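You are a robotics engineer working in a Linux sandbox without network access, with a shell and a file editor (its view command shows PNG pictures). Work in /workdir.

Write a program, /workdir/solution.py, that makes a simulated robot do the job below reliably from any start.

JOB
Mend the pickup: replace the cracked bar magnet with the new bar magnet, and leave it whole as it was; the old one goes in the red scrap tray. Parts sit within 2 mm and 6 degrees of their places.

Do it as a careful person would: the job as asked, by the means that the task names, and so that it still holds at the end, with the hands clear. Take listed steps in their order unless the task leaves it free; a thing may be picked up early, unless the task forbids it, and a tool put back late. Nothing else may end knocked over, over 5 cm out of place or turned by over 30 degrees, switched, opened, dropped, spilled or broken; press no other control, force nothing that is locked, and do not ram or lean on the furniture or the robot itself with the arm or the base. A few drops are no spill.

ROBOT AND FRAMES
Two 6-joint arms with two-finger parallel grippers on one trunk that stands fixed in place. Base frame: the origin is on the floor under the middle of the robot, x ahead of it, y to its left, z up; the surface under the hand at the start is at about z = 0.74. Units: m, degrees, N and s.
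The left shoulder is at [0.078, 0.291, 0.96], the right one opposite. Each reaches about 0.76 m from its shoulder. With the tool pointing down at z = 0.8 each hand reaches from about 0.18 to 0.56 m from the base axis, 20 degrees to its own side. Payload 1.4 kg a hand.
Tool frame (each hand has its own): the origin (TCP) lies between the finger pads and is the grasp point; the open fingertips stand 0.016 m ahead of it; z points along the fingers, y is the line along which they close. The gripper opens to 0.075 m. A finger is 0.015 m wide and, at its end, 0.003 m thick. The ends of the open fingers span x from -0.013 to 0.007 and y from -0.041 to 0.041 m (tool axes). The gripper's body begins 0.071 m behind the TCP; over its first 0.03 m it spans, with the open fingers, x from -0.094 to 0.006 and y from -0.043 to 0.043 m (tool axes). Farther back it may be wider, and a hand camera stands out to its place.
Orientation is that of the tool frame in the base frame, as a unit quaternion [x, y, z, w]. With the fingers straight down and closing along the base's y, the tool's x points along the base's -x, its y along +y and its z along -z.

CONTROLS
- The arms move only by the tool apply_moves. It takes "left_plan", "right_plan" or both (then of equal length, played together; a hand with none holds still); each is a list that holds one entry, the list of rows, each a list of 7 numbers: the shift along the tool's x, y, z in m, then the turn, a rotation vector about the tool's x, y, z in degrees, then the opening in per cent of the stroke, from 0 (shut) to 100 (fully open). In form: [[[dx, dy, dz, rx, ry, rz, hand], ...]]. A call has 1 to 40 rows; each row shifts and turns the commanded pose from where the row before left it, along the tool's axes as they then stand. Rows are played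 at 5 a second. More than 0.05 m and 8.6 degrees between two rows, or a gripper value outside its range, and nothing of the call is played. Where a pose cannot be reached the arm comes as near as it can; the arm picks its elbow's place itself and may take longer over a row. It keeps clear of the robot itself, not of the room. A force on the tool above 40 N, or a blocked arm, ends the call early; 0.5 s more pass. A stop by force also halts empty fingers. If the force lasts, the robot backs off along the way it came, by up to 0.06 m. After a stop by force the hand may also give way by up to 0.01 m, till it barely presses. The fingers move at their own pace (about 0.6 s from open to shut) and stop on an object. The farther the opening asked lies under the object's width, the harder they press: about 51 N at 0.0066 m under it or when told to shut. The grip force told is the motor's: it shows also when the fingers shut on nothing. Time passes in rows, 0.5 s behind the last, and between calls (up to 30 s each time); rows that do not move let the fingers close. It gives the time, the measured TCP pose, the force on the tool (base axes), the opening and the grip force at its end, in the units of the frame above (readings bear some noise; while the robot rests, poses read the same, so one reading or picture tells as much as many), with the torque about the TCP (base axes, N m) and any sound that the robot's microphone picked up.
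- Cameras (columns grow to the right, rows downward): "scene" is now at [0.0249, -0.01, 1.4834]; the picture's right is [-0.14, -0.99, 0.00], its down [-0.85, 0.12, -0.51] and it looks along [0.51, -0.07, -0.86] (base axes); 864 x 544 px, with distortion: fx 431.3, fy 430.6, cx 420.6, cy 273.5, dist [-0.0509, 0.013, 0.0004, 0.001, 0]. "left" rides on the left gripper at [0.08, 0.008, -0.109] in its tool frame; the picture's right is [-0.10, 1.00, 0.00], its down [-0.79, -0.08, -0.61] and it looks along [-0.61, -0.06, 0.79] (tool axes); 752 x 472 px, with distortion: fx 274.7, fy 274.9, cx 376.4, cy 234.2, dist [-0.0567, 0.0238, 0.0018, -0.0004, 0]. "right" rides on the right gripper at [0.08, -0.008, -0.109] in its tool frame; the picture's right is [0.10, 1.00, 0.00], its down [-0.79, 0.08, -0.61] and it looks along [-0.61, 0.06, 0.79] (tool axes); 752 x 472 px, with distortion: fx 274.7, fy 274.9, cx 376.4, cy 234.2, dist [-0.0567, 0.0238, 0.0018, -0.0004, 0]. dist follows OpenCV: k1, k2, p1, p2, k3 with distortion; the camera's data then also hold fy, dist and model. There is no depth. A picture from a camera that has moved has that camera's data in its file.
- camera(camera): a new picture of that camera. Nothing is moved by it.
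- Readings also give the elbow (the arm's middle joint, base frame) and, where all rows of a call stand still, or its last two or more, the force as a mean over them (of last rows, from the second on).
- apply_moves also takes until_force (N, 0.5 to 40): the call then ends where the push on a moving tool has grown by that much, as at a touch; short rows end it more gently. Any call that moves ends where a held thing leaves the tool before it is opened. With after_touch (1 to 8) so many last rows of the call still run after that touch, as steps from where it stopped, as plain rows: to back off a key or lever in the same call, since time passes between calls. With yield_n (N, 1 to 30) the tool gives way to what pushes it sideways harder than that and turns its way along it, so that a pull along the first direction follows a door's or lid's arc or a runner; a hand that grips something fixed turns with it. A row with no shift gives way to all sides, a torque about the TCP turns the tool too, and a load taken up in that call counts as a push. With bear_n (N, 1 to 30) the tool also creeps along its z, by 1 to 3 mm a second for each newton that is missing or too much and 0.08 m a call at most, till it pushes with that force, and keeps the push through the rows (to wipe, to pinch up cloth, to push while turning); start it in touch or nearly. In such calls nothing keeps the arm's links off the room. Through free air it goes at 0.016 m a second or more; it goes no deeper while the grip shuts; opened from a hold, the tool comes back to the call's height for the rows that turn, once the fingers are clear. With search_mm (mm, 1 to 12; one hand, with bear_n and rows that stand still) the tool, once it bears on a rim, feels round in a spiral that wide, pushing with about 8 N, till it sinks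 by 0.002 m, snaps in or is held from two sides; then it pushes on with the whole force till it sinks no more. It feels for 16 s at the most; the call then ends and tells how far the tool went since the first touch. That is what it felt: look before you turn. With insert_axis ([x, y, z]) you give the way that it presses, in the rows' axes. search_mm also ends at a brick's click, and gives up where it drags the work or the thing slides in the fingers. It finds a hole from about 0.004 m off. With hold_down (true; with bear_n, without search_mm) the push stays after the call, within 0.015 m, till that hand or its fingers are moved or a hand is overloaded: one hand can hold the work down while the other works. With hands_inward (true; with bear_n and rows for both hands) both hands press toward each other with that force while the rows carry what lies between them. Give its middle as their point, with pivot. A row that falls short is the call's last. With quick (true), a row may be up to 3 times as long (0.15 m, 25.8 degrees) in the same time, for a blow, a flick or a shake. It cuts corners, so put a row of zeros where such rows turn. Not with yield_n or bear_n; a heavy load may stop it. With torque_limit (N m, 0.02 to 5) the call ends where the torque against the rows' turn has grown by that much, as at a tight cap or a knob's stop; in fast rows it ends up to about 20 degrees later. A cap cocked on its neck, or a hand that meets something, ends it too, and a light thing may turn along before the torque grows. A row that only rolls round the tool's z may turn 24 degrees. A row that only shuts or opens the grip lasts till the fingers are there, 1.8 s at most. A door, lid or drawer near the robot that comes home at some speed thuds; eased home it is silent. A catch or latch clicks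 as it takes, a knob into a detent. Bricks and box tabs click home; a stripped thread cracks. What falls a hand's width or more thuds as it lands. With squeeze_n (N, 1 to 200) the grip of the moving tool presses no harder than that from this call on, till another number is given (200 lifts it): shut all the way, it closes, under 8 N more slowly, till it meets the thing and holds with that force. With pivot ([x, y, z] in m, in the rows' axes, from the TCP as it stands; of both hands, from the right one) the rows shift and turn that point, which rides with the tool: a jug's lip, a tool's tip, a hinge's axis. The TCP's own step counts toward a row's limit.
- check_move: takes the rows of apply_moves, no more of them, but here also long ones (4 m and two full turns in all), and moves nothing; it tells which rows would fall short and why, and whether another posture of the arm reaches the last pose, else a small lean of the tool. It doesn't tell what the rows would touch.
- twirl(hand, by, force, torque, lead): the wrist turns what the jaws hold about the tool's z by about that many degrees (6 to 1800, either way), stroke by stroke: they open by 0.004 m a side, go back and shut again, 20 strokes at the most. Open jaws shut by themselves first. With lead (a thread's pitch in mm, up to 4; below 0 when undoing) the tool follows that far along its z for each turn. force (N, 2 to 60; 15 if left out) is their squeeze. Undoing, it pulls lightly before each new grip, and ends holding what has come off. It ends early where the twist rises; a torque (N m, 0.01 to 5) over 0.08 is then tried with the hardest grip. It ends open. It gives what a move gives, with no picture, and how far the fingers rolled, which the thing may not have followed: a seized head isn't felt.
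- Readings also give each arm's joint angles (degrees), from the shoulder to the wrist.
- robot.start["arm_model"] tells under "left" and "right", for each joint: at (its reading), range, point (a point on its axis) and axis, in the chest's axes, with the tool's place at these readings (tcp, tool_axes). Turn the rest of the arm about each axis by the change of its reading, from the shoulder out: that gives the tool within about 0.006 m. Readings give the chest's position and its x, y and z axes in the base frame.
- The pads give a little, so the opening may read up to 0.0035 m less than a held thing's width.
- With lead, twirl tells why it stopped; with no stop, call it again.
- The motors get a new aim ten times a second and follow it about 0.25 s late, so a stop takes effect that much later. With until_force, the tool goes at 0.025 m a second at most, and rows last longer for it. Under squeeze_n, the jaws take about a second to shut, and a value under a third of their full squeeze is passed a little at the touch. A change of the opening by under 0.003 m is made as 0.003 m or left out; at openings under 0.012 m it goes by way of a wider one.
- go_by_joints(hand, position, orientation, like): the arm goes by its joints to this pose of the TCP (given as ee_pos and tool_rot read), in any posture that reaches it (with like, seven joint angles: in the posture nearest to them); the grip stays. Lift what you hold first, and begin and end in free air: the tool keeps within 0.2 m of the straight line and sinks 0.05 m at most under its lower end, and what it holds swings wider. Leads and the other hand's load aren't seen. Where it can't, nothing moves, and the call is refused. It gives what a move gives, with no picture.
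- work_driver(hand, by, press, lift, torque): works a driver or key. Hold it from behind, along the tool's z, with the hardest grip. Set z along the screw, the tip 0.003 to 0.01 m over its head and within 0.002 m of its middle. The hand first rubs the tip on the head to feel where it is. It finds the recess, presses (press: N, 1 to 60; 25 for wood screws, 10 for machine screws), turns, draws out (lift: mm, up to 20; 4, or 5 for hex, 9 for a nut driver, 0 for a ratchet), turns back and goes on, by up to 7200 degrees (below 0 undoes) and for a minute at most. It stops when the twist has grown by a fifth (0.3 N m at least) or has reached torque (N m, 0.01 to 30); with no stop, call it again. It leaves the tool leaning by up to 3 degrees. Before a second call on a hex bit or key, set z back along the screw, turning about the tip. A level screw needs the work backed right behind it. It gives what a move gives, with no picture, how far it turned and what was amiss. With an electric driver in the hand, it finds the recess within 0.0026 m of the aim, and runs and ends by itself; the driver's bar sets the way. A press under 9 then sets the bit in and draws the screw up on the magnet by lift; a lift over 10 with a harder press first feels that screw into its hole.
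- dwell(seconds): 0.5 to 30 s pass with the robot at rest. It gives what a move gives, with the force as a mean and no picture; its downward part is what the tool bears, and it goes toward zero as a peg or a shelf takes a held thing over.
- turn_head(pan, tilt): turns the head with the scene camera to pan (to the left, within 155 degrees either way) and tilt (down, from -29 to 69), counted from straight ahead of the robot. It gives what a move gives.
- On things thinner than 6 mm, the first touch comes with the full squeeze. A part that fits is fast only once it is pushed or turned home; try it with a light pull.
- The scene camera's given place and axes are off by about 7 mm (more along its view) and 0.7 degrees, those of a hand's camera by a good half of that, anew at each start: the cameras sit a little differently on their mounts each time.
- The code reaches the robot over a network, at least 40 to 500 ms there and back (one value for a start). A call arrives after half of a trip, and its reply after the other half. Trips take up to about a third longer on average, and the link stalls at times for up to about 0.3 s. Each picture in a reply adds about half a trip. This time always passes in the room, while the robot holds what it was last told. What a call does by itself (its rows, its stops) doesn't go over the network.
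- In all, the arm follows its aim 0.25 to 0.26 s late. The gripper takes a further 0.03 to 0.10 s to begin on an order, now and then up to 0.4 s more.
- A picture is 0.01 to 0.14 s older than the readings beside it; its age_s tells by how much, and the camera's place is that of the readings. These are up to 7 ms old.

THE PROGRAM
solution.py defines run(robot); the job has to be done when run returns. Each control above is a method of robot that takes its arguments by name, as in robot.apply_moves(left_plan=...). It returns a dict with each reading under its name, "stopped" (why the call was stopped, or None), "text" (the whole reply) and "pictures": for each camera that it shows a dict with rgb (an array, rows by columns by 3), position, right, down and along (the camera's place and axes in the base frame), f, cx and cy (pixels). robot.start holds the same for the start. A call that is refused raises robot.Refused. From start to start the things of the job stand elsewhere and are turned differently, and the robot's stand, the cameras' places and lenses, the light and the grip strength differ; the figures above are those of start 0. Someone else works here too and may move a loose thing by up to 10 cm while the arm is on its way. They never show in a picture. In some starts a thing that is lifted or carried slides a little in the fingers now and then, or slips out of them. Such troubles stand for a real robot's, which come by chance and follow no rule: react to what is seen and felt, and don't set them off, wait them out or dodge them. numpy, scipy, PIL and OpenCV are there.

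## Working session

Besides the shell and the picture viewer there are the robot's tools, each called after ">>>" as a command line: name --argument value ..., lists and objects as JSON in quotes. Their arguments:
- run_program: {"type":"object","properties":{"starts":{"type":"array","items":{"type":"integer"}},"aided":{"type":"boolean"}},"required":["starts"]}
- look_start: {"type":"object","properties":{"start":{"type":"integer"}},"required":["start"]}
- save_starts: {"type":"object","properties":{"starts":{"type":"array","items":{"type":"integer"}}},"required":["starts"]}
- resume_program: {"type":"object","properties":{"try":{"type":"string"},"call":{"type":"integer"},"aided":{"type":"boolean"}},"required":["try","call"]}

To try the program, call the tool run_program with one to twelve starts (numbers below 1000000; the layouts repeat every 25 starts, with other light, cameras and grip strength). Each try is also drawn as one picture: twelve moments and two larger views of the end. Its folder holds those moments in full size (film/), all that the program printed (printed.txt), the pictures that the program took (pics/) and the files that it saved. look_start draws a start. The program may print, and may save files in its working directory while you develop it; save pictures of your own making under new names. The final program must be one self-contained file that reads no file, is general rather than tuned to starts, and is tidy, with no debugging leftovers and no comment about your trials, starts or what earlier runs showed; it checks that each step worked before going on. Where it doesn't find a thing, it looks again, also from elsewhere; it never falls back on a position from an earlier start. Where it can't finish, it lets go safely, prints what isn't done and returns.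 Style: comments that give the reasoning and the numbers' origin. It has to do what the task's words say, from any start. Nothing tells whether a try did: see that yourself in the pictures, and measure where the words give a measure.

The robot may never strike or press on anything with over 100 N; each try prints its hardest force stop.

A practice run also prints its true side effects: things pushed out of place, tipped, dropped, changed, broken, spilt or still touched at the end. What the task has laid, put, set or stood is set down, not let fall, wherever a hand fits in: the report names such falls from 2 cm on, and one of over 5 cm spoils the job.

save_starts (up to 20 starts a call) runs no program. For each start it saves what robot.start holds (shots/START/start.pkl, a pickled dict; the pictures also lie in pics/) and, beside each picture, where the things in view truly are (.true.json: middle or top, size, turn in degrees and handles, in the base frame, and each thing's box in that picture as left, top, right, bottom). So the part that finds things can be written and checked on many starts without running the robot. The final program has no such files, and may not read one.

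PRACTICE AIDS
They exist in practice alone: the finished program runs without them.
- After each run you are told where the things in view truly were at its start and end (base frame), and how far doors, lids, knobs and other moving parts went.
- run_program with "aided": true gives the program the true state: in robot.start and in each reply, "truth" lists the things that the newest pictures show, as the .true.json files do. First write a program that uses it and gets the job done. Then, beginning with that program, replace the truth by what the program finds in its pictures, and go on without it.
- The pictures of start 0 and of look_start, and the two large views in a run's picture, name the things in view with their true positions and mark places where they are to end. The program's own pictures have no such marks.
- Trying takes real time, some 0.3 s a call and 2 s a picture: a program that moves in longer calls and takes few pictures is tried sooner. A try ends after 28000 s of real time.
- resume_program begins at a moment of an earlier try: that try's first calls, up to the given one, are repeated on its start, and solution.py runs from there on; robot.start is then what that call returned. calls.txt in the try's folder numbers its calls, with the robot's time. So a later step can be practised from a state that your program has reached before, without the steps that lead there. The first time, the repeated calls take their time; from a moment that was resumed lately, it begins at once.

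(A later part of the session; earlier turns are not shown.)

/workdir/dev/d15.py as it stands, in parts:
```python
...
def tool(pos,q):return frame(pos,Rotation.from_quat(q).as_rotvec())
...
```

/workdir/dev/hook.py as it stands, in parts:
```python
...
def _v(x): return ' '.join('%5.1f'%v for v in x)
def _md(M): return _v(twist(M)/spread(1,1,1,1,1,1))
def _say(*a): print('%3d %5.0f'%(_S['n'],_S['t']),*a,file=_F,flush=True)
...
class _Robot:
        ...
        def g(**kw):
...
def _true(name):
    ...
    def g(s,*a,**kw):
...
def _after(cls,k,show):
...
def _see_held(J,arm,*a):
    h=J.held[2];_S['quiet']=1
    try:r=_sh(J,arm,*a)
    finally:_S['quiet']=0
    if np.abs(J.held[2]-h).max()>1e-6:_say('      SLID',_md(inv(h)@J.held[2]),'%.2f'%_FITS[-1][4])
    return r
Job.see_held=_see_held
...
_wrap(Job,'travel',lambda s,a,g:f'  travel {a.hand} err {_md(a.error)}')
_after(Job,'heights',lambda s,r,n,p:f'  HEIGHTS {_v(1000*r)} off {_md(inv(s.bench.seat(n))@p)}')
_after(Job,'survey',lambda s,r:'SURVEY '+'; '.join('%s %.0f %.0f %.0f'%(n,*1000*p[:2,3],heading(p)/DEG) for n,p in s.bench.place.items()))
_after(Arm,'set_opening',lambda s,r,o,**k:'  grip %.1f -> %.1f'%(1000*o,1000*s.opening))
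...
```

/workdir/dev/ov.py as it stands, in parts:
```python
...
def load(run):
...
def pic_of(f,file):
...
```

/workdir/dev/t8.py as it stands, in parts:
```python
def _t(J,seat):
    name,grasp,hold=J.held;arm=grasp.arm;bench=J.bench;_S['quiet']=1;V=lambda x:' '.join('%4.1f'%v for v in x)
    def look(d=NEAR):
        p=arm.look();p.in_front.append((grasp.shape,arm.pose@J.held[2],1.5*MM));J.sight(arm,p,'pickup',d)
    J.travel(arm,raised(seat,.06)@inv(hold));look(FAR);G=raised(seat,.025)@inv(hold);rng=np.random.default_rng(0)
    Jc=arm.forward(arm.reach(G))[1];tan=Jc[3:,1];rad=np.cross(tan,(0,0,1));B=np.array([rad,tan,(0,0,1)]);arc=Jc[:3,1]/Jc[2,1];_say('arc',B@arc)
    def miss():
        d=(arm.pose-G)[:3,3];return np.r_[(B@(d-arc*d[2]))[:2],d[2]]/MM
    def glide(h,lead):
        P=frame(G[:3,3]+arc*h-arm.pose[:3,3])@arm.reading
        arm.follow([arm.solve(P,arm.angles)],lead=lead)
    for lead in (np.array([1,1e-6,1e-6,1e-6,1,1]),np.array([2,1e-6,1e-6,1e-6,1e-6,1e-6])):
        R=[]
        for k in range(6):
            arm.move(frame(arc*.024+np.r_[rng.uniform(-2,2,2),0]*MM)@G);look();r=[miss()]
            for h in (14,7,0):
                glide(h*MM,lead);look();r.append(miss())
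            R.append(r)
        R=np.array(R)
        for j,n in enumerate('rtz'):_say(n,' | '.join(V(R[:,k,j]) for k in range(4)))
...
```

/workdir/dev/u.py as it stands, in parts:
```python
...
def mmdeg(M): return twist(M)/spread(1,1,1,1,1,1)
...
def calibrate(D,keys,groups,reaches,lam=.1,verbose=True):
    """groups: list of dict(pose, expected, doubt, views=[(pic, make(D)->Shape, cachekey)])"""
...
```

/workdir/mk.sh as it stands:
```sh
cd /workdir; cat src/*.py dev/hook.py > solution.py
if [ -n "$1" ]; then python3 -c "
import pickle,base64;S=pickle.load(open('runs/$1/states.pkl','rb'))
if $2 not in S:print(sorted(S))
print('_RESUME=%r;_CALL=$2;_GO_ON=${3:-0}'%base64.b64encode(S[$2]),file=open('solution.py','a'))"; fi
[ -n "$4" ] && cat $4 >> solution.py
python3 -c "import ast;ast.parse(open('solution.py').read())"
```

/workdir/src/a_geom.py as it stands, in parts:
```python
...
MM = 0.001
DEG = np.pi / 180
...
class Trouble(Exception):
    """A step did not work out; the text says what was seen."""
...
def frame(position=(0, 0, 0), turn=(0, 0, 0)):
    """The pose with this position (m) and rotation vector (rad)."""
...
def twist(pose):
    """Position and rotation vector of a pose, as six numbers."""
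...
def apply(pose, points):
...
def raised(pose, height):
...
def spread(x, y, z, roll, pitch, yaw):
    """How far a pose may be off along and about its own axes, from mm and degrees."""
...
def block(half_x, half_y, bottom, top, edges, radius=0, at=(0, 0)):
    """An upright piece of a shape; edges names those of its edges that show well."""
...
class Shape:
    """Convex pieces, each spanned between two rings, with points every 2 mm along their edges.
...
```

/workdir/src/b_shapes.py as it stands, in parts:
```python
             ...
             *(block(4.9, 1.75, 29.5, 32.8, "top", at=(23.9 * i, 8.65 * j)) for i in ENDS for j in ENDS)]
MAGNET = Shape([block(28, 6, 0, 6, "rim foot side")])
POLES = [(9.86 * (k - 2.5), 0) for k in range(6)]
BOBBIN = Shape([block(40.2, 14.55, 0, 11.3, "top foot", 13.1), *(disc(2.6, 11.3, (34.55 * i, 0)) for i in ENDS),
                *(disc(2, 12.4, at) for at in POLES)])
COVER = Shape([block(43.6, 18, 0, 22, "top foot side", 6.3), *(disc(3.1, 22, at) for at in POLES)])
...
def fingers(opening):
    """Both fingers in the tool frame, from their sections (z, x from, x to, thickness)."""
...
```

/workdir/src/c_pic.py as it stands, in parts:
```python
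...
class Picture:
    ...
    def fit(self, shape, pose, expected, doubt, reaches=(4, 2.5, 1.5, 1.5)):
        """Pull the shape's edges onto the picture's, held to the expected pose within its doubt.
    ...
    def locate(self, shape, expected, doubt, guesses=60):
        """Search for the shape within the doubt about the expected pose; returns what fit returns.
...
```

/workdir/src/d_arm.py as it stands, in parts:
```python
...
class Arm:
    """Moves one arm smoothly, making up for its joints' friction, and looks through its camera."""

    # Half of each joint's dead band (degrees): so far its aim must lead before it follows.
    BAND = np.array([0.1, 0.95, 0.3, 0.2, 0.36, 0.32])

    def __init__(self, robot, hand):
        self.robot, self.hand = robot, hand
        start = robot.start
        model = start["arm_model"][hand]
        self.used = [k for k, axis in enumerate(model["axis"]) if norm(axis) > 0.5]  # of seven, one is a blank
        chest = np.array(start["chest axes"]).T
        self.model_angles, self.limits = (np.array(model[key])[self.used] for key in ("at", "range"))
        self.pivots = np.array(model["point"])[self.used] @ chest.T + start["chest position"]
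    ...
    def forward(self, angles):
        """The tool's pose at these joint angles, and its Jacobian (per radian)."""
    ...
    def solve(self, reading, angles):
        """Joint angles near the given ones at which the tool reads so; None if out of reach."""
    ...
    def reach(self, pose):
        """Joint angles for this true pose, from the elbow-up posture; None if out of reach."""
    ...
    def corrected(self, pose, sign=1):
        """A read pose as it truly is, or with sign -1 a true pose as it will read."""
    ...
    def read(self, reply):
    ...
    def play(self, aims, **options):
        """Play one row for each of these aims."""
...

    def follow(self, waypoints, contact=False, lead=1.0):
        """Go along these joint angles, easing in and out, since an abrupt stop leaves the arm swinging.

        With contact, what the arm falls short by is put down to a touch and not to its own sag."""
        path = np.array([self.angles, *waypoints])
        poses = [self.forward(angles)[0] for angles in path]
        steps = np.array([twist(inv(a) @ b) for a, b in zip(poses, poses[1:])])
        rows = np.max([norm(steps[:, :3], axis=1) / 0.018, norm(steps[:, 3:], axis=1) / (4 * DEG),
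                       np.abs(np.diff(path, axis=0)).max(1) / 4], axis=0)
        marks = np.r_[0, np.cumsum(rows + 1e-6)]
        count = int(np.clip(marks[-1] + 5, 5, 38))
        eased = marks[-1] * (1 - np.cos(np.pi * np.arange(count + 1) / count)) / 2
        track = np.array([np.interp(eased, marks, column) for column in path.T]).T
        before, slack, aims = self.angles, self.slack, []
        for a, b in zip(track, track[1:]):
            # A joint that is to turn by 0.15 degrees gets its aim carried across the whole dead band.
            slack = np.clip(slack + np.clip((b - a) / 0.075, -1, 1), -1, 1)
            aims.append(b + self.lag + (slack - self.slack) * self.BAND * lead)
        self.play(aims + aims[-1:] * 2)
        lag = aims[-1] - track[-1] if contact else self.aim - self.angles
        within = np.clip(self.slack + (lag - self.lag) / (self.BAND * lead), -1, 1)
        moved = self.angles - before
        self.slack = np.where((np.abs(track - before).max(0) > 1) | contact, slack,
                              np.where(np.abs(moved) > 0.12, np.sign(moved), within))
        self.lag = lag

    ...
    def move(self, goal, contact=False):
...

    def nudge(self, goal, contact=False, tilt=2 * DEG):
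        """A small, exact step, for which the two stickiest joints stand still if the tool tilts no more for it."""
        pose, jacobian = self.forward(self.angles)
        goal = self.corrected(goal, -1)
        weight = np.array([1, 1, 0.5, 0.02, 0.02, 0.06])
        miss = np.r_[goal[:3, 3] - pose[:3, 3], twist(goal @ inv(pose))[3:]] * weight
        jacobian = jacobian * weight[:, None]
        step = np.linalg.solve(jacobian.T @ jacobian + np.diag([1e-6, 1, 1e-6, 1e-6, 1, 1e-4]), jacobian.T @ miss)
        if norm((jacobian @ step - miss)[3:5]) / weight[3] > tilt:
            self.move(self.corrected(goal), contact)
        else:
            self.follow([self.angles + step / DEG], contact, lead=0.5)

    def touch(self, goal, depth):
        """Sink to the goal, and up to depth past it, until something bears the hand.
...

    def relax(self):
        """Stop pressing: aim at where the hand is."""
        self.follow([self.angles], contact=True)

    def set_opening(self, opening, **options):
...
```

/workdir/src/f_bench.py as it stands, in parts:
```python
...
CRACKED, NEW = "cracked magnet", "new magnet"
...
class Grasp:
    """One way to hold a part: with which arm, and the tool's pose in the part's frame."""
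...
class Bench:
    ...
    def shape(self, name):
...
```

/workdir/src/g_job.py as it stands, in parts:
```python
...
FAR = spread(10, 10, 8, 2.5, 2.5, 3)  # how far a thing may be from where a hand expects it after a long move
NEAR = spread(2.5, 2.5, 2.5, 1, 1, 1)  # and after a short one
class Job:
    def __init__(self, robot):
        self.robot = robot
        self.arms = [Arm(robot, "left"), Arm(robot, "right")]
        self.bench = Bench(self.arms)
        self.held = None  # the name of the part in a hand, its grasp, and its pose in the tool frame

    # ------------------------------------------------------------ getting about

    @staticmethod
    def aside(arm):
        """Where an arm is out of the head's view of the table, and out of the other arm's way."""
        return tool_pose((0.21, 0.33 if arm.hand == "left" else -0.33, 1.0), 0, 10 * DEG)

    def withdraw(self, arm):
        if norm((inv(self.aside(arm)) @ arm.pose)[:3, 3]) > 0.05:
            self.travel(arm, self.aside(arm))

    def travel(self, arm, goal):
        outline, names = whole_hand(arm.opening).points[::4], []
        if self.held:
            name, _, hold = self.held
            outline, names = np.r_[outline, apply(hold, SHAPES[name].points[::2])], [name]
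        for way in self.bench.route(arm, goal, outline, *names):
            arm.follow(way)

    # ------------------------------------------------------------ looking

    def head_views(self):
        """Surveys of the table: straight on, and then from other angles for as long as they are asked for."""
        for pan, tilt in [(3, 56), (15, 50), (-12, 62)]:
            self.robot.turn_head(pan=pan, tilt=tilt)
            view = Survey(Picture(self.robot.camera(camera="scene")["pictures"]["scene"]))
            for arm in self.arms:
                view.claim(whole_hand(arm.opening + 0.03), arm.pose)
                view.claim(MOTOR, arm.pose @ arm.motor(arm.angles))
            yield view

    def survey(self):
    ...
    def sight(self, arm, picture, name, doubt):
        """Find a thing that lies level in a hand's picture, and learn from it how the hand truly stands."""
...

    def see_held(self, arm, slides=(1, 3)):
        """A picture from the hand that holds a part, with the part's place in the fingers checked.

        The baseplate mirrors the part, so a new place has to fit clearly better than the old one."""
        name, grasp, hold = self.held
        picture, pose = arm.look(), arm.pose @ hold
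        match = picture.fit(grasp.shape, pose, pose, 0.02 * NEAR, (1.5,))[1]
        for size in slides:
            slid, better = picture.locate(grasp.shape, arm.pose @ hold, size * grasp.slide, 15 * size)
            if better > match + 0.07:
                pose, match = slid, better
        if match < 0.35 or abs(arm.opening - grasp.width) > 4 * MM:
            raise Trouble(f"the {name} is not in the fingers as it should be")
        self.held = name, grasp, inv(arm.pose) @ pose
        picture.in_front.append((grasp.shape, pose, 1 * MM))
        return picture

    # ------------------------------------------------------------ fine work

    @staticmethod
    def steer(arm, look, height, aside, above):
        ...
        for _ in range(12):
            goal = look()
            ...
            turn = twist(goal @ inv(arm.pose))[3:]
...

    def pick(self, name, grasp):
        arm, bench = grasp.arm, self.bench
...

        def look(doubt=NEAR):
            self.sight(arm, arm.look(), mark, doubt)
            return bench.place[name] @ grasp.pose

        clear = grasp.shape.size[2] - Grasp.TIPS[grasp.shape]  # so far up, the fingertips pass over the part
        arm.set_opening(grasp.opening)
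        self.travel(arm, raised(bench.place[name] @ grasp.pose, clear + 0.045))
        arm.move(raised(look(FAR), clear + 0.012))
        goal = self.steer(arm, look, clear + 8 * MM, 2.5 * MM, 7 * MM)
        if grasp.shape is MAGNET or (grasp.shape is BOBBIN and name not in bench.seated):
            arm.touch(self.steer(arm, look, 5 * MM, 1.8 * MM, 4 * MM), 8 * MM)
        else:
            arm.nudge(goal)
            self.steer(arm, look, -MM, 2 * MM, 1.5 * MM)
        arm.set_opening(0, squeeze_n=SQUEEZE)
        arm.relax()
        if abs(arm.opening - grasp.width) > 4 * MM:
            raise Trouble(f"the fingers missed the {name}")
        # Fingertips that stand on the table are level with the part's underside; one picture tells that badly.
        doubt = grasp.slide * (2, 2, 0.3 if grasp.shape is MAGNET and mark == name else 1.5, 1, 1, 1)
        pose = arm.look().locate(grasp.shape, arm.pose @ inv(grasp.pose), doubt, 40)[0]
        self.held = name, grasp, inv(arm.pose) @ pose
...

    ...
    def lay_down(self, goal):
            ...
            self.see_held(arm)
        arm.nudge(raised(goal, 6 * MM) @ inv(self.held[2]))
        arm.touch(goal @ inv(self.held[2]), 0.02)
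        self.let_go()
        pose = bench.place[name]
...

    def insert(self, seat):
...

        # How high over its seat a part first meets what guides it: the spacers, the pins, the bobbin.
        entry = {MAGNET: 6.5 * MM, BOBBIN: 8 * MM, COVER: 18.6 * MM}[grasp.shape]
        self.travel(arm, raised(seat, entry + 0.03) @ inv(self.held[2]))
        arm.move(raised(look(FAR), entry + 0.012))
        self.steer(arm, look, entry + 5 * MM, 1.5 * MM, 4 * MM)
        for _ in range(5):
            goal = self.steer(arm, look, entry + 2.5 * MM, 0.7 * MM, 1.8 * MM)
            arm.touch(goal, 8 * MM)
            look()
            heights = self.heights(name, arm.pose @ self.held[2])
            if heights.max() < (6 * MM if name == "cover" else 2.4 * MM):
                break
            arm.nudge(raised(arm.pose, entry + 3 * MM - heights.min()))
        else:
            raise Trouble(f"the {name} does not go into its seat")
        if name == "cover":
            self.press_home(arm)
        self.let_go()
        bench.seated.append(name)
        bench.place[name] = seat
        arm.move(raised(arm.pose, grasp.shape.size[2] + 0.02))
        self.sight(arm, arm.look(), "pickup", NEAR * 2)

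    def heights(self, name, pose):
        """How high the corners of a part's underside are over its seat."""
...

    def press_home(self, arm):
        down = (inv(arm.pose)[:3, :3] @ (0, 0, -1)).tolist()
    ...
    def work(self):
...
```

```bash
cd /workdir; python3 - <<'E'
s=open('dev/t8.py').read()
s=s[:s.index("    Jc=arm.forward")]+'''    E=np.eye(6);arm.move(raised(G,.01));look()
    def go(d,n=5):
        a0=arm.aim;arm.play([a0+d*(1-np.cos(np.pi*(k+1)/n))/2 for k in range(n)]+[a0+d]*2)
    for j,pre,st,n in ((0,1.5,.08,10),(4,2,.2,10)):
        go(-pre*E[j]);go(pre*E[j],8);look(NEAR*2);Jc=arm.forward(arm.angles)[1];tan=Jc[3:,1];P=arm.pose;R=arm.reading;o=[];c=0
        for sg in [1]*n+[-1]*(n+2):
            go(sg*st*E[j]);look();c+=sg*st*DEG*Jc[:3,j]@tan
            o.append([c,(arm.reading-R)[:3,3]@tan,(arm.pose-P)[:3,3]@tan,(arm.pose-P)[2,3]])
        for nm,r in zip(('cmd ','read','true','z   '),np.array(o).T/MM):_say(nm,V(r))
Job.insert=_t
'''
open('dev/t11.py','w').write(s)
E
sh mk.sh 021_start2 139 0 dev/t11.py
```

```text
(no output)
```

>>> resume_program --try "021_start2" --call 139

```text
start 2: the program ran to its end; ended at 401 s after 98 calls; force stops 0; side effects: soap magnet is still touched; picture: runs/036_start2/film.png
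truly, at the start (base frame, m): new bar magnet middle [0.452, 0.205, 0.743], turned -75.0 degrees; wound bobbin middle [0.545, 0.13, 0.782], turned -90.0 degrees; pickup cover middle [0.545, 0.13, 0.779], turned -90.0 degrees; red scrap tray top [0.555, -0.16, 0.744], turned -90.0 degrees; magnet rest middle [0.475, -0.04, 0.744], turned -90.0 degrees; red scrap tray middle [0.555, -0.16, 0.752], turned -90.0 degrees
truly, at the end (base frame, m): new bar magnet middle [0.541, 0.127, 0.797], turned -91.0 degrees; wound bobbin middle [0.415, 0.312, 0.746], turned -89.0 degrees; pickup cover middle [0.496, 0.291, 0.751], turned -90.0 degrees; cracked bar magnet middle [0.558, -0.161, 0.747], turned 0.0 degrees; red scrap tray top [0.555, -0.16, 0.744], turned -90.0 degrees; magnet rest middle [0.475, -0.04, 0.744], turned -90.0 degrees; pickup leaflet middle [0.72, 0.269, 0.873], turned -83.0 degrees; red scrap tray middle [0.555, -0.16, 0.752], turned -90.0 degrees
```

```bash
cd /workdir; grep -v 'move \|nudge ' $(ls -d runs/* | tail -1)/log.txt | cut -c10-190
```

```text
   travel left err -10.7  10.3  -6.9   2.3   3.7   4.4
 cmd  -0.7 -1.4 -2.2 -2.9 -3.6 -4.3 -5.0 -5.7 -6.5 -7.2 -6.5 -5.7 -5.0 -4.3 -3.6 -2.9 -2.2 -1.4 -0.7 -0.0  0.7  1.4
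 read -0.3 -0.5 -1.7 -2.4 -3.0 -3.3 -6.2 -6.6 -6.8 -8.4 -8.5 -8.3 -7.6 -7.1 -7.1 -6.4 -5.9 -5.4 -5.4 -3.6 -3.5 -2.5
 true -0.5 -0.8 -1.6 -2.3 -3.1 -3.3 -6.2 -6.5 -6.7 -8.2 -8.4 -8.5 -8.5 -8.5 -8.5 -8.4 -8.4 -8.2 -8.0 -6.8 -6.6 -5.6
 z     0.2  1.2  1.4  2.9  3.0  5.8  5.8  5.8  5.8  5.8  5.8  5.7  5.7  4.9  4.9  4.6  3.8  0.7  0.8  1.1  1.3  1.4
 cmd   0.6  1.2  1.8  2.4  3.0  3.6  4.2  4.8  5.4  6.0  5.4  4.8  4.2  3.6  3.0  2.4  1.8  1.2  0.6  0.0 -0.6 -1.2
 read  0.6  1.8  2.0  3.0  3.3  4.5  4.9  5.1  5.9  6.7  6.7  6.6  6.7  6.3  6.2  5.9  5.8  5.6  5.3  4.6  4.0  4.0
 true  0.1  1.5  1.6  3.0  3.1  4.6  4.7  4.7  6.2  6.7  6.7  6.8  6.9  6.9  6.9  6.9  6.9  5.8  5.8  5.8  4.8  4.1
 z     0.1  0.1  0.1  0.1  0.1  0.2  0.1 -0.1 -0.6 -6.3 -6.2 -6.1 -5.9 -5.8 -5.6 -2.8 -2.7 -0.6  0.3  0.4 -4.0 -0.2
 END cpu 14
```

```bash
cd /workdir; python3 - <<'E'
s=open('src/d_arm.py').read()
s=s.replace('''    # Half of each joint's dead band (degrees): so far its aim must lead before it follows.
    BAND = np.array([0.1, 0.95, 0.3, 0.2, 0.36, 0.32])
''','''    # Half of each joint's dead band and play (degrees): so far its aim must lead before the tool follows.
    BAND = np.array([0.33, 0.95, 0.3, 0.2, 0.36, 0.32])
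    # The least turn of each joint that is worth carrying its aim across that band.
    LEAST = np.array([0.05, 0.15, 0.15, 0.15, 0.15, 0.15])
''')
s=s.replace("def follow(self, waypoints, contact=False, lead=1.0):","def follow(self, waypoints, contact=False):")
s=s.replace('''            # A joint that is to turn by 0.15 degrees gets its aim carried across the whole dead band.
            slack = np.clip(slack + np.clip((b - a) / 0.075, -1, 1), -1, 1)
            aims.append(b + self.lag + (slack - self.slack) * self.BAND * lead)
''','''            slack = np.clip(slack + np.clip(2 * (b - a) / self.LEAST, -1, 1), -1, 1)
            aims.append(b + self.lag + (slack - self.slack) * self.BAND)
''')
s=s.replace("(lag - self.lag) / (self.BAND * lead)","(lag - self.lag) / self.BAND")
a=s.index("    def nudge(");b=s.index("    def relax(")
s=s[:a]+'''    def nudged(self, goal, angles):
        """Joint angles for the goal's place and heading, with the two stickiest joints left where they are."""
        goal, angles, free = self.corrected(goal, -1), angles.copy(), [0, 2, 3, 5]
        for _ in range(4):
            pose, jacobian = self.forward(angles)
            miss = np.r_[goal[:3, 3] - pose[:3, 3], twist(goal @ inv(pose))[5]]
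            angles[free] += np.linalg.solve(jacobian[[0, 1, 2, 5]][:, free], miss) / DEG
        return angles

    def nudge(self, goal, contact=False):
        """A small step, which is the more exact for letting the tool tilt a little."""
        angles = self.nudged(goal, self.angles)
        self.follow([np.where(np.abs(angles - self.angles) < self.LEAST, self.angles, angles)], contact)

    def slanted(self, pose, height):
        """The pose so high up the best way down to it, which slants toward the shoulder.

        Elbow and wrist stray together by some millimetres, but along this line, so it decides only when
        the tool gets there and not where."""
        out = pose[:2, 3] - self.pivots[0, :2]
        return frame(height * np.r_[0.45 * out / norm(out), 1]) @ pose

    def sink(self, goal, entry, depth):
        """Go down until something bears the hand, at most by depth past the goal.

        The way slants until it is past the height entry over the goal. Friction blurs the force reading,
        so a touch is told by the arm's staying behind its aim."""
        for aim in np.arange(entry - 5 * MM, -depth - 12 * MM, -4.5 * MM):
            before = self.pose[2, 3] - goal[2, 3]
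            inside = before < entry - 1.5 * MM
            self.nudge(raised(goal, aim) if inside else self.slanted(raised(goal, entry), aim - entry), contact=True)
            height = self.pose[2, 3] - goal[2, 3]
            if height - aim > 7 * MM and before - height < 1.5 * MM:
                return
        raise Trouble(f"the {self.hand} hand felt nothing under it")

'''+s[b:]
open('src/d_arm.py','w').write(s)

s=open('src/g_job.py').read()
a=s.index("    @staticmethod\n    def steer(");b=s.index("    def pick(")
s=s[:a]+'''    @staticmethod
    def steer(arm, look, goal, entry, aside):
        """Line the hand up, to within aside, for passing at the height entry over the pose that look() gives."""
        angles = arm.reach(goal)
        if angles is None:
            raise Trouble(f"the {arm.hand} arm does not reach {goal[:3, 3].round(3)}")
        arm.follow([arm.nudged(arm.slanted(raised(goal, entry), 0.024), angles)])
        for step in range(14):
            goal = look()
            gate = raised(goal, entry)
            height = arm.pose[2, 3] - gate[2, 3]
            miss = norm((arm.slanted(gate, height) - arm.pose)[:2, 3])
            # A turn about the upright counts by what it does to a part's ends, 30 mm out.
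            miss = np.hypot(miss, 0.03 * twist(goal @ inv(arm.pose))[5])
            if MM < height < 0.012 and miss < aside * (1 + step / 12):  # the longer it takes, the less is asked
                return goal
            # Steps that all lead downward keep the joints on one side of their play.
            drop = 9 * MM if miss < 2 * aside else 4 * MM
            arm.nudge(arm.slanted(gate, 0.014 if height < 4 * MM else max(height - drop, min(height, 6 * MM))))
        raise Trouble(f"the {arm.hand} hand does not settle over its goal")

'''+s[b:]
a=s.index("        clear = grasp.shape.size[2]");b=s.index("        arm.set_opening(0, squeeze_n")
s=s[:a]+'''        clear = grasp.shape.size[2] - Grasp.TIPS[grasp.shape]  # so far up, the fingertips pass over the part
        grounded = grasp.shape is MAGNET or (grasp.shape is BOBBIN and name not in bench.seated)
        arm.set_opening(grasp.opening)
        self.travel(arm, raised(bench.place[name] @ grasp.pose, clear + 0.045))
        goal = self.steer(arm, look, look(FAR), clear - 2 * MM, 1.8 * MM)
        if grounded:
            arm.sink(goal, clear - 2 * MM, 8 * MM)
        else:
            for _ in range(6):
                arm.nudge(raised(goal, -MM))
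                goal = look()
                if -4 * MM < arm.pose[2, 3] - goal[2, 3] < 1.2 * MM:
                    break
'''+s[b:]
s=s.replace('''        doubt = grasp.slide * (2, 2, 0.3 if grasp.shape is MAGNET and mark == name else 1.5, 1, 1, 1)
''','''        doubt = grasp.slide * (2, 2, 0.05 if grounded else 1, 1, 1, 1)
''')
s=s.replace('''        arm.nudge(raised(goal, 6 * MM) @ inv(self.held[2]))
        arm.touch(goal @ inv(self.held[2]), 0.02)
''','''        arm.move(raised(goal, 8 * MM) @ inv(self.held[2]))
        arm.sink(goal @ inv(self.held[2]), 6 * MM, 0.02)
''')
a=s.index("        def look(doubt=NEAR):\n            self.sight(arm, self.see_held");b=s.index('        if name == "cover":\n            self.press_home')
s=s[:a]+'''        # How high over its seat a part first meets what guides it: the spacers, the pins, the bobbin.
        entry = {MAGNET: 4.5 * MM, BOBBIN: 8 * MM, COVER: 18.6 * MM}[grasp.shape]
        # How likely the part fits at each spot round where it seems to; the hold is known least lengthwise.
        spots = np.mgrid[-4:4.1:0.2, -4:4.1:0.2].transpose(1, 2, 0) * MM
        chance = (1 + ((spots / (0.9 * MM, 0.5 * MM)) ** 2).sum(2) / 3) ** -2.5

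        def look(doubt=NEAR):
            self.sight(arm, self.see_held(arm, doubt is FAR), "pickup", doubt)
            spot = spots.reshape(-1, 2)[cv2.GaussianBlur(chance, (0, 0), 3).argmax()]
            return seat @ frame((*spot, 0)) @ inv(self.held[2])

        self.travel(arm, raised(seat, entry + 0.035) @ inv(self.held[2]))
        for _ in range(8):
            arm.sink(self.steer(arm, look, look(FAR), entry, 0.6 * MM), entry, 8 * MM)
            look()
            landed = (inv(seat) @ arm.pose @ self.held[2])[:3, 3]
            self.landed(name, seat)
            if landed[2] < (5 * MM if name == "cover" else 1.5 * MM):
                break
            chance *= 1 - 0.85 * np.exp(-(norm(spots - landed[:2], axis=2) / (0.8 * MM)) ** 4)
            arm.move(raised(arm.pose, entry + 0.028 - landed[2]))
        else:
            raise Trouble(f"the {name} does not go into its seat")
'''+s[b:]
a=s.index("    def heights(");b=s.index("    def press_home(")
s=s[:a]+"    def landed(self, name, seat):\n        pass\n\n"+s[b:]
a=s.index("    def see_held(");b=s.index("    # ------------------------------------------------------------ fine work")
s=s[:a]+'''    def see_held(self, arm, check=True):
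        """A picture from the hand that holds a part; with check, the part's place in the fingers is measured.

        That is not for close over the baseplate, which mirrors the part."""
        name, grasp, hold = self.held
        picture, pose = arm.look(), arm.pose @ hold
        match = picture.fit(grasp.shape, pose, pose, 0.02 * NEAR, (1.5,))[1]
        # One picture hardly tells a part's distance, so it is first taken to have only swung in the fingers.
        for scale, guesses in [((0.3, 1, 0.05, 1, 2, 1), 15), (1, 15), (3, 45)] if check else []:
            slid, better = picture.locate(grasp.shape, arm.pose @ hold, grasp.slide * scale, guesses)
            if better > match + 0.1:
                pose, match = slid, better
        if (check and match < 0.35) or abs(arm.opening - grasp.width) > 4 * MM:
            raise Trouble(f"the {name} is not in the fingers as it should be")
        self.held = name, grasp, inv(arm.pose) @ pose
        picture.in_front.append((grasp.shape, pose, 1.5 * MM))
        return picture

'''+s[b:]
open('src/g_job.py','w').write(s)

s=open('dev/hook.py').read()
a=s.index("_after(Job,'heights'");b=s.index("_after(Job,'survey'")
s=s[:a]+'''_after(Job,'landed',lambda s,r,n,p:f'  LANDED {_md(inv(p)@s.held[1].arm.pose@s.held[2])} {_true(n)}')
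_st=Job.steer
def _steer(arm,look,goal,entry,aside):
    o=[]
    def lk():
        q=_S.get('quiet');_S['quiet']=1
        try:g=look()
        finally:_S['quiet']=q
        gate=raised(g,entry);h=arm.pose[2,3]-gate[2,3];d=(arm.pose-arm.slanted(gate,h))[:2,3]/MM;u=g[:2,3]-arm.pivots[0,:2];u/=norm(u)
        o.append('%.1f %.1f h%.0f y%.1f'%(d@u,u[0]*d[1]-u[1]*d[0],h/MM,twist(arm.pose@inv(g))[5]/DEG));_S['g']=g;return g
    try:return _st(arm,lk,goal,entry,aside)
    finally:_say('  steer',' | '.join(o),' m%.2f'%_FITS[-1][4],'tilt',_v(twist(arm.pose@inv(_S['g']))[3:5]/DEG),'elbow %.0f'%arm.angles[2])
Job.steer=staticmethod(_steer)
'''+s[b:]
s=s.replace("h=J.held[2];_S['quiet']=1","h=J.held[2];q=_S.get('quiet');_S['quiet']=1").replace("finally:_S['quiet']=0","finally:_S['quiet']=q")
s=s.replace("""'%.2f'%_FITS[-1][4])
    return r""","""' '.join('%.2f'%f[4] for f in _FITS[-3:]),_true(J.held[0]))
    return r""")
open('dev/hook.py','w').write(s)
E
cat > dev/t12.py <<'E'

_ins=Job.insert
def _t(J,seat):
    name,grasp,hold=J.held
    if name==NEW:J.held=name,grasp,hold@frame((1.9*MM,0,-1.7*MM),(0,-1.7*DEG,0))
    _ins(J,seat)
Job.insert=_t
E
cat > lg.sh <<'E'
# lg.sh [run-glob] [from-line] : compact log
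r=${1:-$(ls -d runs/* | tail -1 | cut -d/ -f2)}
grep -v 'move \|nudge \|travel \|grip ' runs/$r/log.txt | grep -v '  see ' | sed 's/\.0 / /g;s/  */ /g' | tail -n +${2:-1} | cut -c1-230
E
sh mk.sh 021_start2 139 1 dev/t12.py
```

```text
(no output)
```

>>> resume_program --try "021_start2" --call 139 --aided true

```text
start 2: the program ran to its end; ended at 453 s after 120 calls; force stops 0; side effects: none; picture: runs/037_start2/film.png
truly, at the start (base frame, m): new bar magnet middle [0.452, 0.205, 0.743], turned -75.0 degrees; wound bobbin middle [0.545, 0.13, 0.782], turned -90.0 degrees; pickup cover middle [0.545, 0.13, 0.779], turned -90.0 degrees; red scrap tray top [0.555, -0.16, 0.744], turned -90.0 degrees; magnet rest middle [0.475, -0.04, 0.744], turned -90.0 degrees; red scrap tray middle [0.555, -0.16, 0.752], turned -90.0 degrees
truly, at the end (base frame, m): new bar magnet middle [0.455, 0.384, 0.743], turned -74.0 degrees; wound bobbin middle [0.415, 0.312, 0.746], turned -89.0 degrees; pickup cover middle [0.496, 0.291, 0.751], turned -90.0 degrees; cracked bar magnet middle [0.558, -0.161, 0.747], turned 0.0 degrees; red scrap tray top [0.555, -0.16, 0.744], turned -90.0 degrees
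243 the new magnet does not go into its seat
EXC AttributeError("Can't get local object '_resumed.<locals>.<lambda>'")
```

```bash
cd /workdir; sh lg.sh | head -70
```

```text
139 0 INSERT
142 281 SLID -2.2 0.1 2.1 0.2 2 0.2 0.76 0.79 0.88 TRUE 546 132 z 78 yaw -89 tilt 0.0
150 292 steer -3.4 -0.8 h21 y-0.4 | 1.5 -1.4 h14 y-0.3 | 1.7 0.4 h6 y-0 | -0.6 0.4 h6 y0 m0.77 tilt 0.6 0.8 elbow 51
154 299 LANDED -2.4 0.6 2.6 0.2 0.3 0.6 TRUE 545 130 z 33 yaw -89 tilt 2.0
166 314 steer -0.8 -0 h28 y-0.3 | -0.9 -1.1 h18 y-0.2 | 0.2 -1.2 h11 y0 | -0.1 -0.9 h7 y0.1 | -0.2 -0.5 h5 y-0.3 m0.77 tilt 0.3 0.3 elbow 52
169 319 LANDED 0.7 1.3 6.4 0.1 -0.9 0.2 TRUE 546 127 z 37 yaw -90 tilt 4.0
171 321 SLID 0.3 -0 0 0 -0.8 -0.1 0.92 0.91 0.92 TRUE 549 128 z 66 yaw -90 tilt 5.0
181 334 steer -1.1 -0.9 h24 y-0.3 | -0.9 -0.1 h19 y-0.1 | 0.9 0.1 h9 y-0.1 | -0.3 0.7 h6 y-0.1 | -0.4 0.6 h5 y0.1 m0.78 tilt 0.3 0 elbow 53
184 339 LANDED 0 2 6.7 0.5 0.1 0.1 TRUE 547 128 z 38 yaw -90 tilt 3.0
190 347 steer 1.1 -0.2 h17 y-0 | 0.2 0.1 h3 y0.1 m0.79 tilt 0.6 1 elbow 51
192 349 LANDED 0.2 1.2 6.9 -0.6 0.5 0.1 TRUE 546 128 z 38 yaw -90 tilt 3.0
194 352 SLID -0.4 0.1 0.7 0 -0.8 -0 0.90 0.89 0.90 TRUE 547 128 z 65 yaw -90 tilt 3.0
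200 360 steer -1.1 -2 h28 y0 | -0.9 -1.3 h20 y-0.1 | 0.4 0.5 h12 y-0 m0.79 tilt 0.1 -0.2 elbow 49
203 365 LANDED 0.4 3.8 7.2 0.4 0.2 0 TRUE 548 127 z 38 yaw -90 tilt 4.0
215 380 steer -2.6 1.7 h29 y-0 | -0.4 1.1 h24 y-0.1 | 0.4 0.6 h18 y-0.2 | 2.5 -0.8 h10 y0.1 | -0 -0.1 h3 y0.2 m0.81 tilt 0.9 -0.1 elbow 52
217 383 LANDED 0.3 1.5 7.7 0.6 0.8 -0 TRUE 546 127 z 38 yaw -90 tilt 3.0
229 398 steer 0.1 -1.3 h25 y-0.2 | -0.9 -0.9 h20 y-0.2 | -1.2 0.7 h16 y-0 | 1.3 0.6 h10 y-0.1 | 0.3 0.6 h3 y-0.1 m0.80 tilt 0.5 0.5 elbow 51
231 401 LANDED 0 1.7 7.4 -0.1 0.4 -0.1 TRUE 546 128 z 38 yaw -90 tilt 3.0
239 411 steer -0.8 -0.9 h26 y-0.2 | -1.1 -0.8 h14 y-0.2 | 0.3 0.2 h11 y-0.1 m0.78 tilt 0.2 0.1 elbow 49
242 416 LANDED 0.2 2 7 0.6 -0 0.3 TRUE 547 127 z 38 yaw -89 tilt 4.0
243 418 TROUBLE the new magnet does not go into its seat
244 420 LAY 450 400 740 0 0 -75.0
247 428 SLID 0.1 -0 0 -0 -1.2 -0 0.85 0.85 0.85 TRUE 457 384 z 22 yaw -75 tilt 6.0
259 453 SURVEY pickup 538 131 -90; leaflet 634 261 -83; tray 547 -163 -90; rest 467 -41 -90; new magnet 448 389 -75; cracked magnet 558 -158 -1; bobbin 408 317 -89; cover 489 295 -90; sill 532 132 -92
Traceback (most recent call last):
 File "solution.py", line 1213, in run
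 try: (_resumed if _RESUME else _run)(_Robot(robot))
 ~~~~~~~~~~~~~~~~~~~~~~~~~~~~~~~^^^^^^^^^^^^^^^
 File "solution.py", line 1209, in _resumed
 if _GO_ON:J.begin=lambda:0;J.work()
 ~~~~~~^^
 File "solution.py", line 1080, in work
 self.transfer(*step)
 ~~~~~~~~~~~~~^^^^^^^
 File "solution.py", line 1191, in g
 _ST.setdefault(_S['n'],_pk.dumps(dict(fn=k,args=_enc(J,a),job={n:_enc(J,v) for n,v in J.__dict__.items() if n not in('robot','arms','bench')},arms=[{n:v for n,v in A.__dict__.items() if n not in('robot','reply')} for A in J.arms]
 ~~~~~~~~~^^^^^^^^^^^^^^^^^^^^^^^^^^^^^^^^^^^^^^^^^^^^^^^^^^^^^^^^^^^^^^^^^^^^^^^^^^^^^^^^^^^^^^^^^^^^^^^^^^^^^^^^^^^^^^^^^^^^^^^^^^^^^^^^^^^^^^^^^^^^^^^^^^^^^^^^^^^^^^^^^^^^^^^^^^^^^^^^^^^^^^^^^^^^^^^^^^^^^^^^^^^^^^^^^^^^^^^^^^^^
AttributeError: Can't get local object '_resumed.<locals>.<lambda>'
259 453 END cpu 27
```

```bash
cd /workdir; cat > dev/r2.py <<'E'
exec(open('/workdir/dev/ov.py').read().split("if __name__")[0])
mk=lambda D:Shape([block(D['l'],D['w'],0,D['h'],"rim foot side")])
for run,cs in (('021_start2',(137,139)),('037_start2',(142,247))):
    F,files=load(run)
    if run[1]=='3':
        fl=sorted(glob.glob(f'runs/{run}/pics/*.png'));print(len(fl),len(files),fl[:3]);continue
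    for c in cs:
        f=[f for f in F if f[0] and int(f[0].split('_')[0])==c and f[1]=='magnet'][-1]
        p=pic_of(f,files[c]);tool=p.in_front[0][1];g=Grasp(None,MAGNET,0,10*DEG);M=f[3]
        print(c,'fit vs nominal',mmdeg(inv(tool@inv(g.pose))@M))
        M=tool@inv(g.pose)@frame((mmdeg(inv(tool@inv(g.pose))@M)[0]*MM+mmdeg(inv(tool@inv(g.pose))@M)[2]*MM,0,0))
        G=dict(pose=M,expected=M,doubt=spread(3,.3,.05,.5,2,.6),views=[(p,mk,0)])
        D=calibrate(dict(l=28,w=6,h=6),['l','w'],[G],(2.5,1.5,1.5,1.5));print(mmdeg(inv(tool@inv(g.pose))@G['pose']),p.fit(mk(D),G['pose'],G['pose'],.02*NEAR,(1.5,))[1])
E
python3 dev/r2.py
```

```text
137 fit vs nominal [  4.55  -0.02   0.05   0.03   1.67  -0.05]
{'l': 27.31, 'w': 6.25} 0.177
[  4.41   0.14  -0.00  -0.00   0.44   0.07] 0.8197077332119764
139 fit vs nominal [  3.18   0.22   1.44   0.18   2.93  -0.28]
{'l': 27.29, 'w': 6.18} 0.11
[  4.37   0.11  -0.00  -0.00   0.46   0.09] 0.8822733973846691
52 52 ['runs/037_start2/pics/169_left.png', 'runs/037_start2/pics/172_left.png', 'runs/037_start2/pics/175_left.png']
```

```bash
cd /workdir; python3 - <<'E'
s=open('src/b_shapes.py').read()
s=s.replace('''MAGNET = Shape([block(28, 6, 0, 6, "rim foot side")])''','''MAGNET = Shape([block(27.65, 6.15, 0.35, 5.65, "rim foot side")])  # the outline of a 56 x 12 x 6 bar with eased edges''')
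open('src/b_shapes.py','w').write(s)
s=open('src/g_job.py').read()
s=s.replace('''[((0.3, 1, 0.05, 1, 2, 1), 15), (1, 15), (3, 45)] if check''','''[((1, 1, 0.05, 1, 2, 1), 15), (3, 45)] if check''').replace("better > match + 0.1:","better > match + (0.15 if guesses > 15 else 0.03):")
open('src/g_job.py','w').write(s)
s=open('dev/hook.py').read()
s=s.replace("if _GO_ON:J.begin=lambda:0;J.work()","if _GO_ON:Job.begin=lambda s:0;J.work()").replace("_FITS[-3:]","_FITS[-2:]")
open('dev/hook.py','w').write(s)
E
sh mk.sh 021_start2 139 1 dev/t12.py
```

```text
(no output)
```

>>> resume_program --try "021_start2" --call 139 --aided true

```text
start 2: the program ran to its end; ended at 483 s after 132 calls; force stops 0; side effects: none; picture: runs/038_start2/film.png
truly, at the start (base frame, m): new bar magnet middle [0.452, 0.205, 0.743], turned -75.0 degrees; wound bobbin middle [0.545, 0.13, 0.782], turned -90.0 degrees; pickup cover middle [0.545, 0.13, 0.779], turned -90.0 degrees; red scrap tray top [0.555, -0.16, 0.744], turned -90.0 degrees; magnet rest middle [0.475, -0.04, 0.744], turned -90.0 degrees; red scrap tray middle [0.555, -0.16, 0.752], turned -90.0 degrees
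truly, at the end (base frame, m): wound bobbin middle [0.546, 0.13, 0.782], turned -90.0 degrees; pickup cover middle [0.545, 0.13, 0.78], turned -90.0 degrees; cracked bar magnet middle [0.558, -0.161, 0.747], turned 0.0 degrees; red scrap tray top [0.555, -0.16, 0.744], turned -90.0 degrees
```

```bash
cd /workdir; sh lg.sh | head -60
```

```text
139 0 INSERT
142 280 SLID -0.3 -0.1 0 0 -0.7 0.3 0.87 0.91 TRUE 545 130 z 77 yaw -89 tilt 0.0
152 293 steer 0.3 -1 h22 y-0.3 | -0.6 0.6 h11 y0.1 | -0.7 -0.2 h0 y0.2 | 0.8 -0.5 h22 y-0.1 | -0.3 -0.3 h2 y-0.1 m0.78 tilt 0.7 1.1 elbow 49
156 300 LANDED 0.2 0.7 0.3 -0.8 0.7 -0.1 TRUE 546 129 z 33 yaw -90 tilt 1.0
160 306 PICK bobbin left lean 10 ends False at 410.5 322.9 740 0 0 -89.4
169 320 steer 1.7 -0.5 h22 y0 | -1.8 -0.1 h14 y-0.1 | -0.1 0 h5 y0.3 m0.52 tilt -0.2 3.9 elbow 111
178 336 INSERT
180 342 SLID -0.4 0 -0 -0 -0 0.1 0.51 0.56 TRUE 544 127 z 80 yaw -90 tilt 0.0
194 360 steer -1.1 0.2 h25 y-0 | -0.2 1.2 h8 y-0.2 | 0.7 0.9 h10 y0.1 | -0.5 0.9 h-1 y0.2 | 0.3 -0.2 h22 y-0.3 | -0.9 -0.4 h9 y-0.2 | -0.2 -0.4 h3 y-0.2 m0.81 tilt 1.2 0.4 elbow 47
199 369 LANDED -0.2 0.5 0.8 -0.3 1.3 0 TRUE 545 129 z 42 yaw -90 tilt 1.0
203 375 PICK cover left lean 10 ends False at 491.6 302.3 740 0 0 -89.7
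214 391 steer -3.4 0.1 h25 y0.1 | 0.2 -1.6 h16 y0 | 2.4 -0.4 h7 y-0 | 0.2 1.2 h4 y0 m0.81 tilt -0.2 2 elbow 85
221 400 INSERT
242 430 steer -2.4 -0.6 h27 y-0.3 | -0.9 0.6 h14 y-0.1 | 3.1 0.6 h-0 y-0.3 | -0.5 -0.5 h25 y-0 | -0.9 -0.3 h9 y0.3 | 0.9 -0.4 h2 y-0.2 | -0.3 -0.2 h20 y-0.2 | 0.7 0.6 h5 y-0.1 | 0 0.5 h4 y-0 m0.79 tilt 1.5 0.9 elbow 43
245 434 LANDED -0.5 0.8 17.8 -0.7 1.5 -0 TRUE 546 133 z 60 yaw -90 tilt 1.0
247 437 SLID -2.3 0.3 2.4 0.2 0.6 -0.3 0.39 0.75 TRUE 549 131 z 101 yaw -90 tilt 1.0
257 450 steer -2.8 0.6 h21 y-0.2 | 1.4 -0.2 h17 y0.1 | 1.6 -0.5 h7 y0 | -0.7 -0.8 h7 y0 | -0.4 -0.3 h3 y0.2 m0.79 tilt 0.9 1.2 elbow 43
264 463 LANDED -0.1 0.4 1.3 -1.3 0.7 0.1 TRUE 546 130 z 41 yaw -90 tilt 1.0
271 483 END cpu 17
```

```bash
cd /workdir; tail -22 runs/038_start2/log.txt | cut -c1-140; grep -h heard runs/02*/log.txt runs/018*/log.txt | sort | uniq -c | head; python3 dev/ov.py 021_start2 1 1 144 >/dev/null; cat runs/038_start2/calls.txt | tail -14; ls runs/038_start2/pics | tail -8
```

```text
245   434   LANDED  -0.5   0.8  17.8  -0.7   1.5  -0.0 TRUE 546.0 133.0 z 60.0 yaw -90.0 tilt 1.0
246   437     move    0.0   0.0  28.8 |   0.0  -0.0  -0.0  left  -2.7   1.1 -13.8 |   0.5   1.6   0.1  F  -1.0   0.8  -0.7
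247   437       SLID  -2.3   0.3   2.4   0.2   0.6  -0.3 0.39 0.75 TRUE 549.0 131.0 z 101.0 yaw -90.0 tilt 1.0
247   437       see P2      0.73  -1.2  -0.1   1.2  -0.1   0.6  -0.1
250   442     nudge   0.7  -0.9  -4.0 |  -0.6   0.3   0.2  left  -0.3   3.8   0.6 |  -0.2   0.7   0.2  F  -2.4   0.5  -0.7
252   445     nudge  -3.0   1.3  -4.0 |  -0.0   0.9  -0.1  left   1.5  -0.4   5.9 |  -0.2  -0.4  -0.2  F  -1.9   0.9   0.3
254   447     nudge  -1.6   1.1  -0.6 |  -0.5  -0.5  -0.0  left  -0.0   0.4  -0.7 |  -0.7  -0.9   0.0  F   2.2  -0.3  -0.1
256   450     nudge   0.5   0.6  -0.8 |  -0.7  -1.0  -0.0  left   1.3  -2.6   3.2 |  -0.9  -1.3  -0.4  F  -0.3   0.5   0.5
257   450   steer -2.8 0.6 h21 y-0.2 | 1.4 -0.2 h17 y0.1 | 1.6 -0.5 h7 y0.0 | -0.7 -0.8 h7 y0.0 | -0.4 -0.3 h3 y0.2  m0.79 tilt   0.9   1.2 
258   452     nudge  -2.9   1.4  -7.9 |  -0.9  -1.2  -0.2  left  -1.8   0.5  -0.7 |  -1.0  -1.5  -0.2  F   1.5  -1.6   0.4
259   454     nudge   0.3  -0.3  -5.2 |  -1.0  -1.5  -0.2  left  -1.9   0.2  -4.6 |  -0.8  -0.9   0.1  F   1.0  -0.1   1.0
260   456     nudge  -1.9   0.2  -9.1 |  -0.8  -0.9   0.1  left  -1.3  -0.8  -3.5 |  -0.8  -1.1   0.0  F   1.2  -0.4   0.7
261   458     nudge  -1.3  -0.8  -8.0 |  -0.8  -1.1   0.0  left   0.4   2.7  -1.2 |  -0.6  -1.1   0.2  F   3.3  -1.5   2.0
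262   460     nudge   0.4   2.7  -5.7 |  -0.6  -1.1   0.2  left  -0.7   0.1  -5.4 |  -0.6  -1.1  -0.1  F   0.0  -1.4   1.6
263   463     nudge  -0.7   0.1  -9.9 |  -0.6  -1.1  -0.1  left  -1.2   0.0  -9.3 |  -0.6  -1.0  -0.2  F   2.3  -1.0   4.0
264   463       see P2      0.80   0.1   0.4  -0.9   0.3  -0.0   0.1
264   463   LANDED  -0.1   0.4   1.3  -1.3   0.7   0.1 TRUE 546.0 130.0 z 41.0 yaw -90.0 tilt 1.0
267   471   grip 50.0 -> 49.4
268   473     move    0.0   0.0  42.0 |  -0.0  -0.0  -0.0  left  -4.0   1.2  12.3 |   0.4   0.9   0.0  F  -0.3   0.1  -0.5
269   473       see P3      0.72  -0.7  -0.4   2.4  -0.5   0.7  -0.2
269   473   travel left err -11.7   9.9  -3.9   2.1   3.5   4.4
271   483 END cpu 17
      1  16    39     heard: pop
      1  18    46     heard: pop
      1  23    50     heard: pop
      1  24    51     heard: pop
258 452.3 s apply_moves
259 454.3 s apply_moves
260 456.4 s apply_moves
261 458.5 s apply_moves
262 460.5 s apply_moves
263 462.6 s apply_moves
264 462.8 s camera
265 467.6 s apply_moves
266 469.7 s apply_moves
267 470.8 s apply_moves
268 473.2 s apply_moves
269 473.4 s camera
270 475.8 s apply_moves
271 483.1 s apply_moves
293_left.json
293_left.png
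295_left.json
295_left.png
303_left.json
303_left.png
308_left.json
308_left.png
```

```bash
cd /workdir; cat > solution.py <<'E'
import numpy as np
from scipy.spatial.transform import Rotation as R
def run(robot):
    r=robot.dwell(seconds=0.5)
    for f,sq in ((10,20),(15,20),(20,40),(25,40),(30,40)):
        d=R.from_quat(r['left_tool_rot']).inv().apply((0,0,-1)).tolist()
        r=robot.apply_moves(left_plan=[[[0,0,0,0,0,0,0]]*20],bear_n=f,insert_axis=d,squeeze_n=sq)
        print(f,r['left_ee_pos'],r['left_wrist_force'],r['stopped'],[l for l in r['text'].split('\n') if not l.startswith(('left_','right_','chest','head ','t:'))])
        if 'click' in r['text']:break
E
```

```text
(no output)
```

>>> resume_program --try "038_start2" --call 264

```text
start 2: the program ran to its end; ended at 487 s after 6 calls; force stops 0; side effects: soap cover is still touched; picture: runs/039_start2/film.png
truly, at the start (base frame, m): new bar magnet middle [0.452, 0.205, 0.743], turned -75.0 degrees; wound bobbin middle [0.545, 0.13, 0.782], turned -90.0 degrees; pickup cover middle [0.545, 0.13, 0.779], turned -90.0 degrees; red scrap tray top [0.555, -0.16, 0.744], turned -90.0 degrees; magnet rest middle [0.475, -0.04, 0.744], turned -90.0 degrees; red scrap tray middle [0.555, -0.16, 0.752], turned -90.0 degrees
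truly, at the end (base frame, m): wound bobbin middle [0.546, 0.13, 0.782], turned -90.0 degrees; pickup cover middle [0.545, 0.13, 0.779], turned -89.0 degrees; cracked bar magnet middle [0.558, -0.161, 0.747], turned 0.0 degrees; red scrap tray top [0.555, -0.16, 0.744], turned -90.0 degrees; magnet rest middle [0.475, -0.04, 0.744], turned -90.0 degrees; pickup leaflet middle [0.72, 0.269, 0.873], turned -83.0 degrees; red scrap tray middle [0.555, -0.16, 0.752], turned -90.0 degrees
10 [0.5502, 0.1234, 0.7858] [-2.7, -0.4, 9.0] None ["left joints allow a turn about the tool's z of: [40.0, -40.0]"]
15 [0.5506, 0.123, 0.784] [-3.0, 0.8, 14.7] None ["left joints allow a turn about the tool's z of: [40.0, -50.0]"]
20 [0.5507, 0.1229, 0.7823] [-5.5, 1.7, 19.9] None ["left joints allow a turn about the tool's z of: [40.0, -50.0]"]
25 [0.5506, 0.123, 0.7803] [-11.3, 2.9, 25.5] None ["left joints allow a turn about the tool's z of: [40.0, -50.0]", 'heard: snap']
30 [0.5507, 0.123, 0.778] [-15.1, 4.9, 29.6] None ["left joints allow a turn about the tool's z of: [40.0, -40.0]"]
```

```bash
cd /workdir; cat > solution.py <<'E'
import numpy as np
from scipy.spatial.transform import Rotation as R
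def run(robot):
    r=robot.dwell(seconds=0.5)
    def show(f):print(f,r['t'],r['left_ee_pos'],r['left_wrist_force'],[l for l in r['text'].split('\n') if not l.startswith(('left','right_','chest','head ','t:'))])
    for f,n in ((22,20),(25,15),(28,15),(0,0),(1,15),(0,0)):
        d=R.from_quat(r['left_tool_rot']).inv().apply((0,0,-1)).tolist()
        r=robot.apply_moves(left_plan=[[[0,0,0,0,0,0,0]]*n],bear_n=f,insert_axis=d,squeeze_n=35) if f else robot.dwell(seconds=1);show(f)
    r=robot.apply_moves(left_plan=[[[0,0,0,0,0,0,66]]*5]);show('open')
    r=robot.apply_moves(left_plan=[[[*(-.005*np.array(d)),0,0,0,66]]*8]);show('up40')
E
```

```text
(no output)
```

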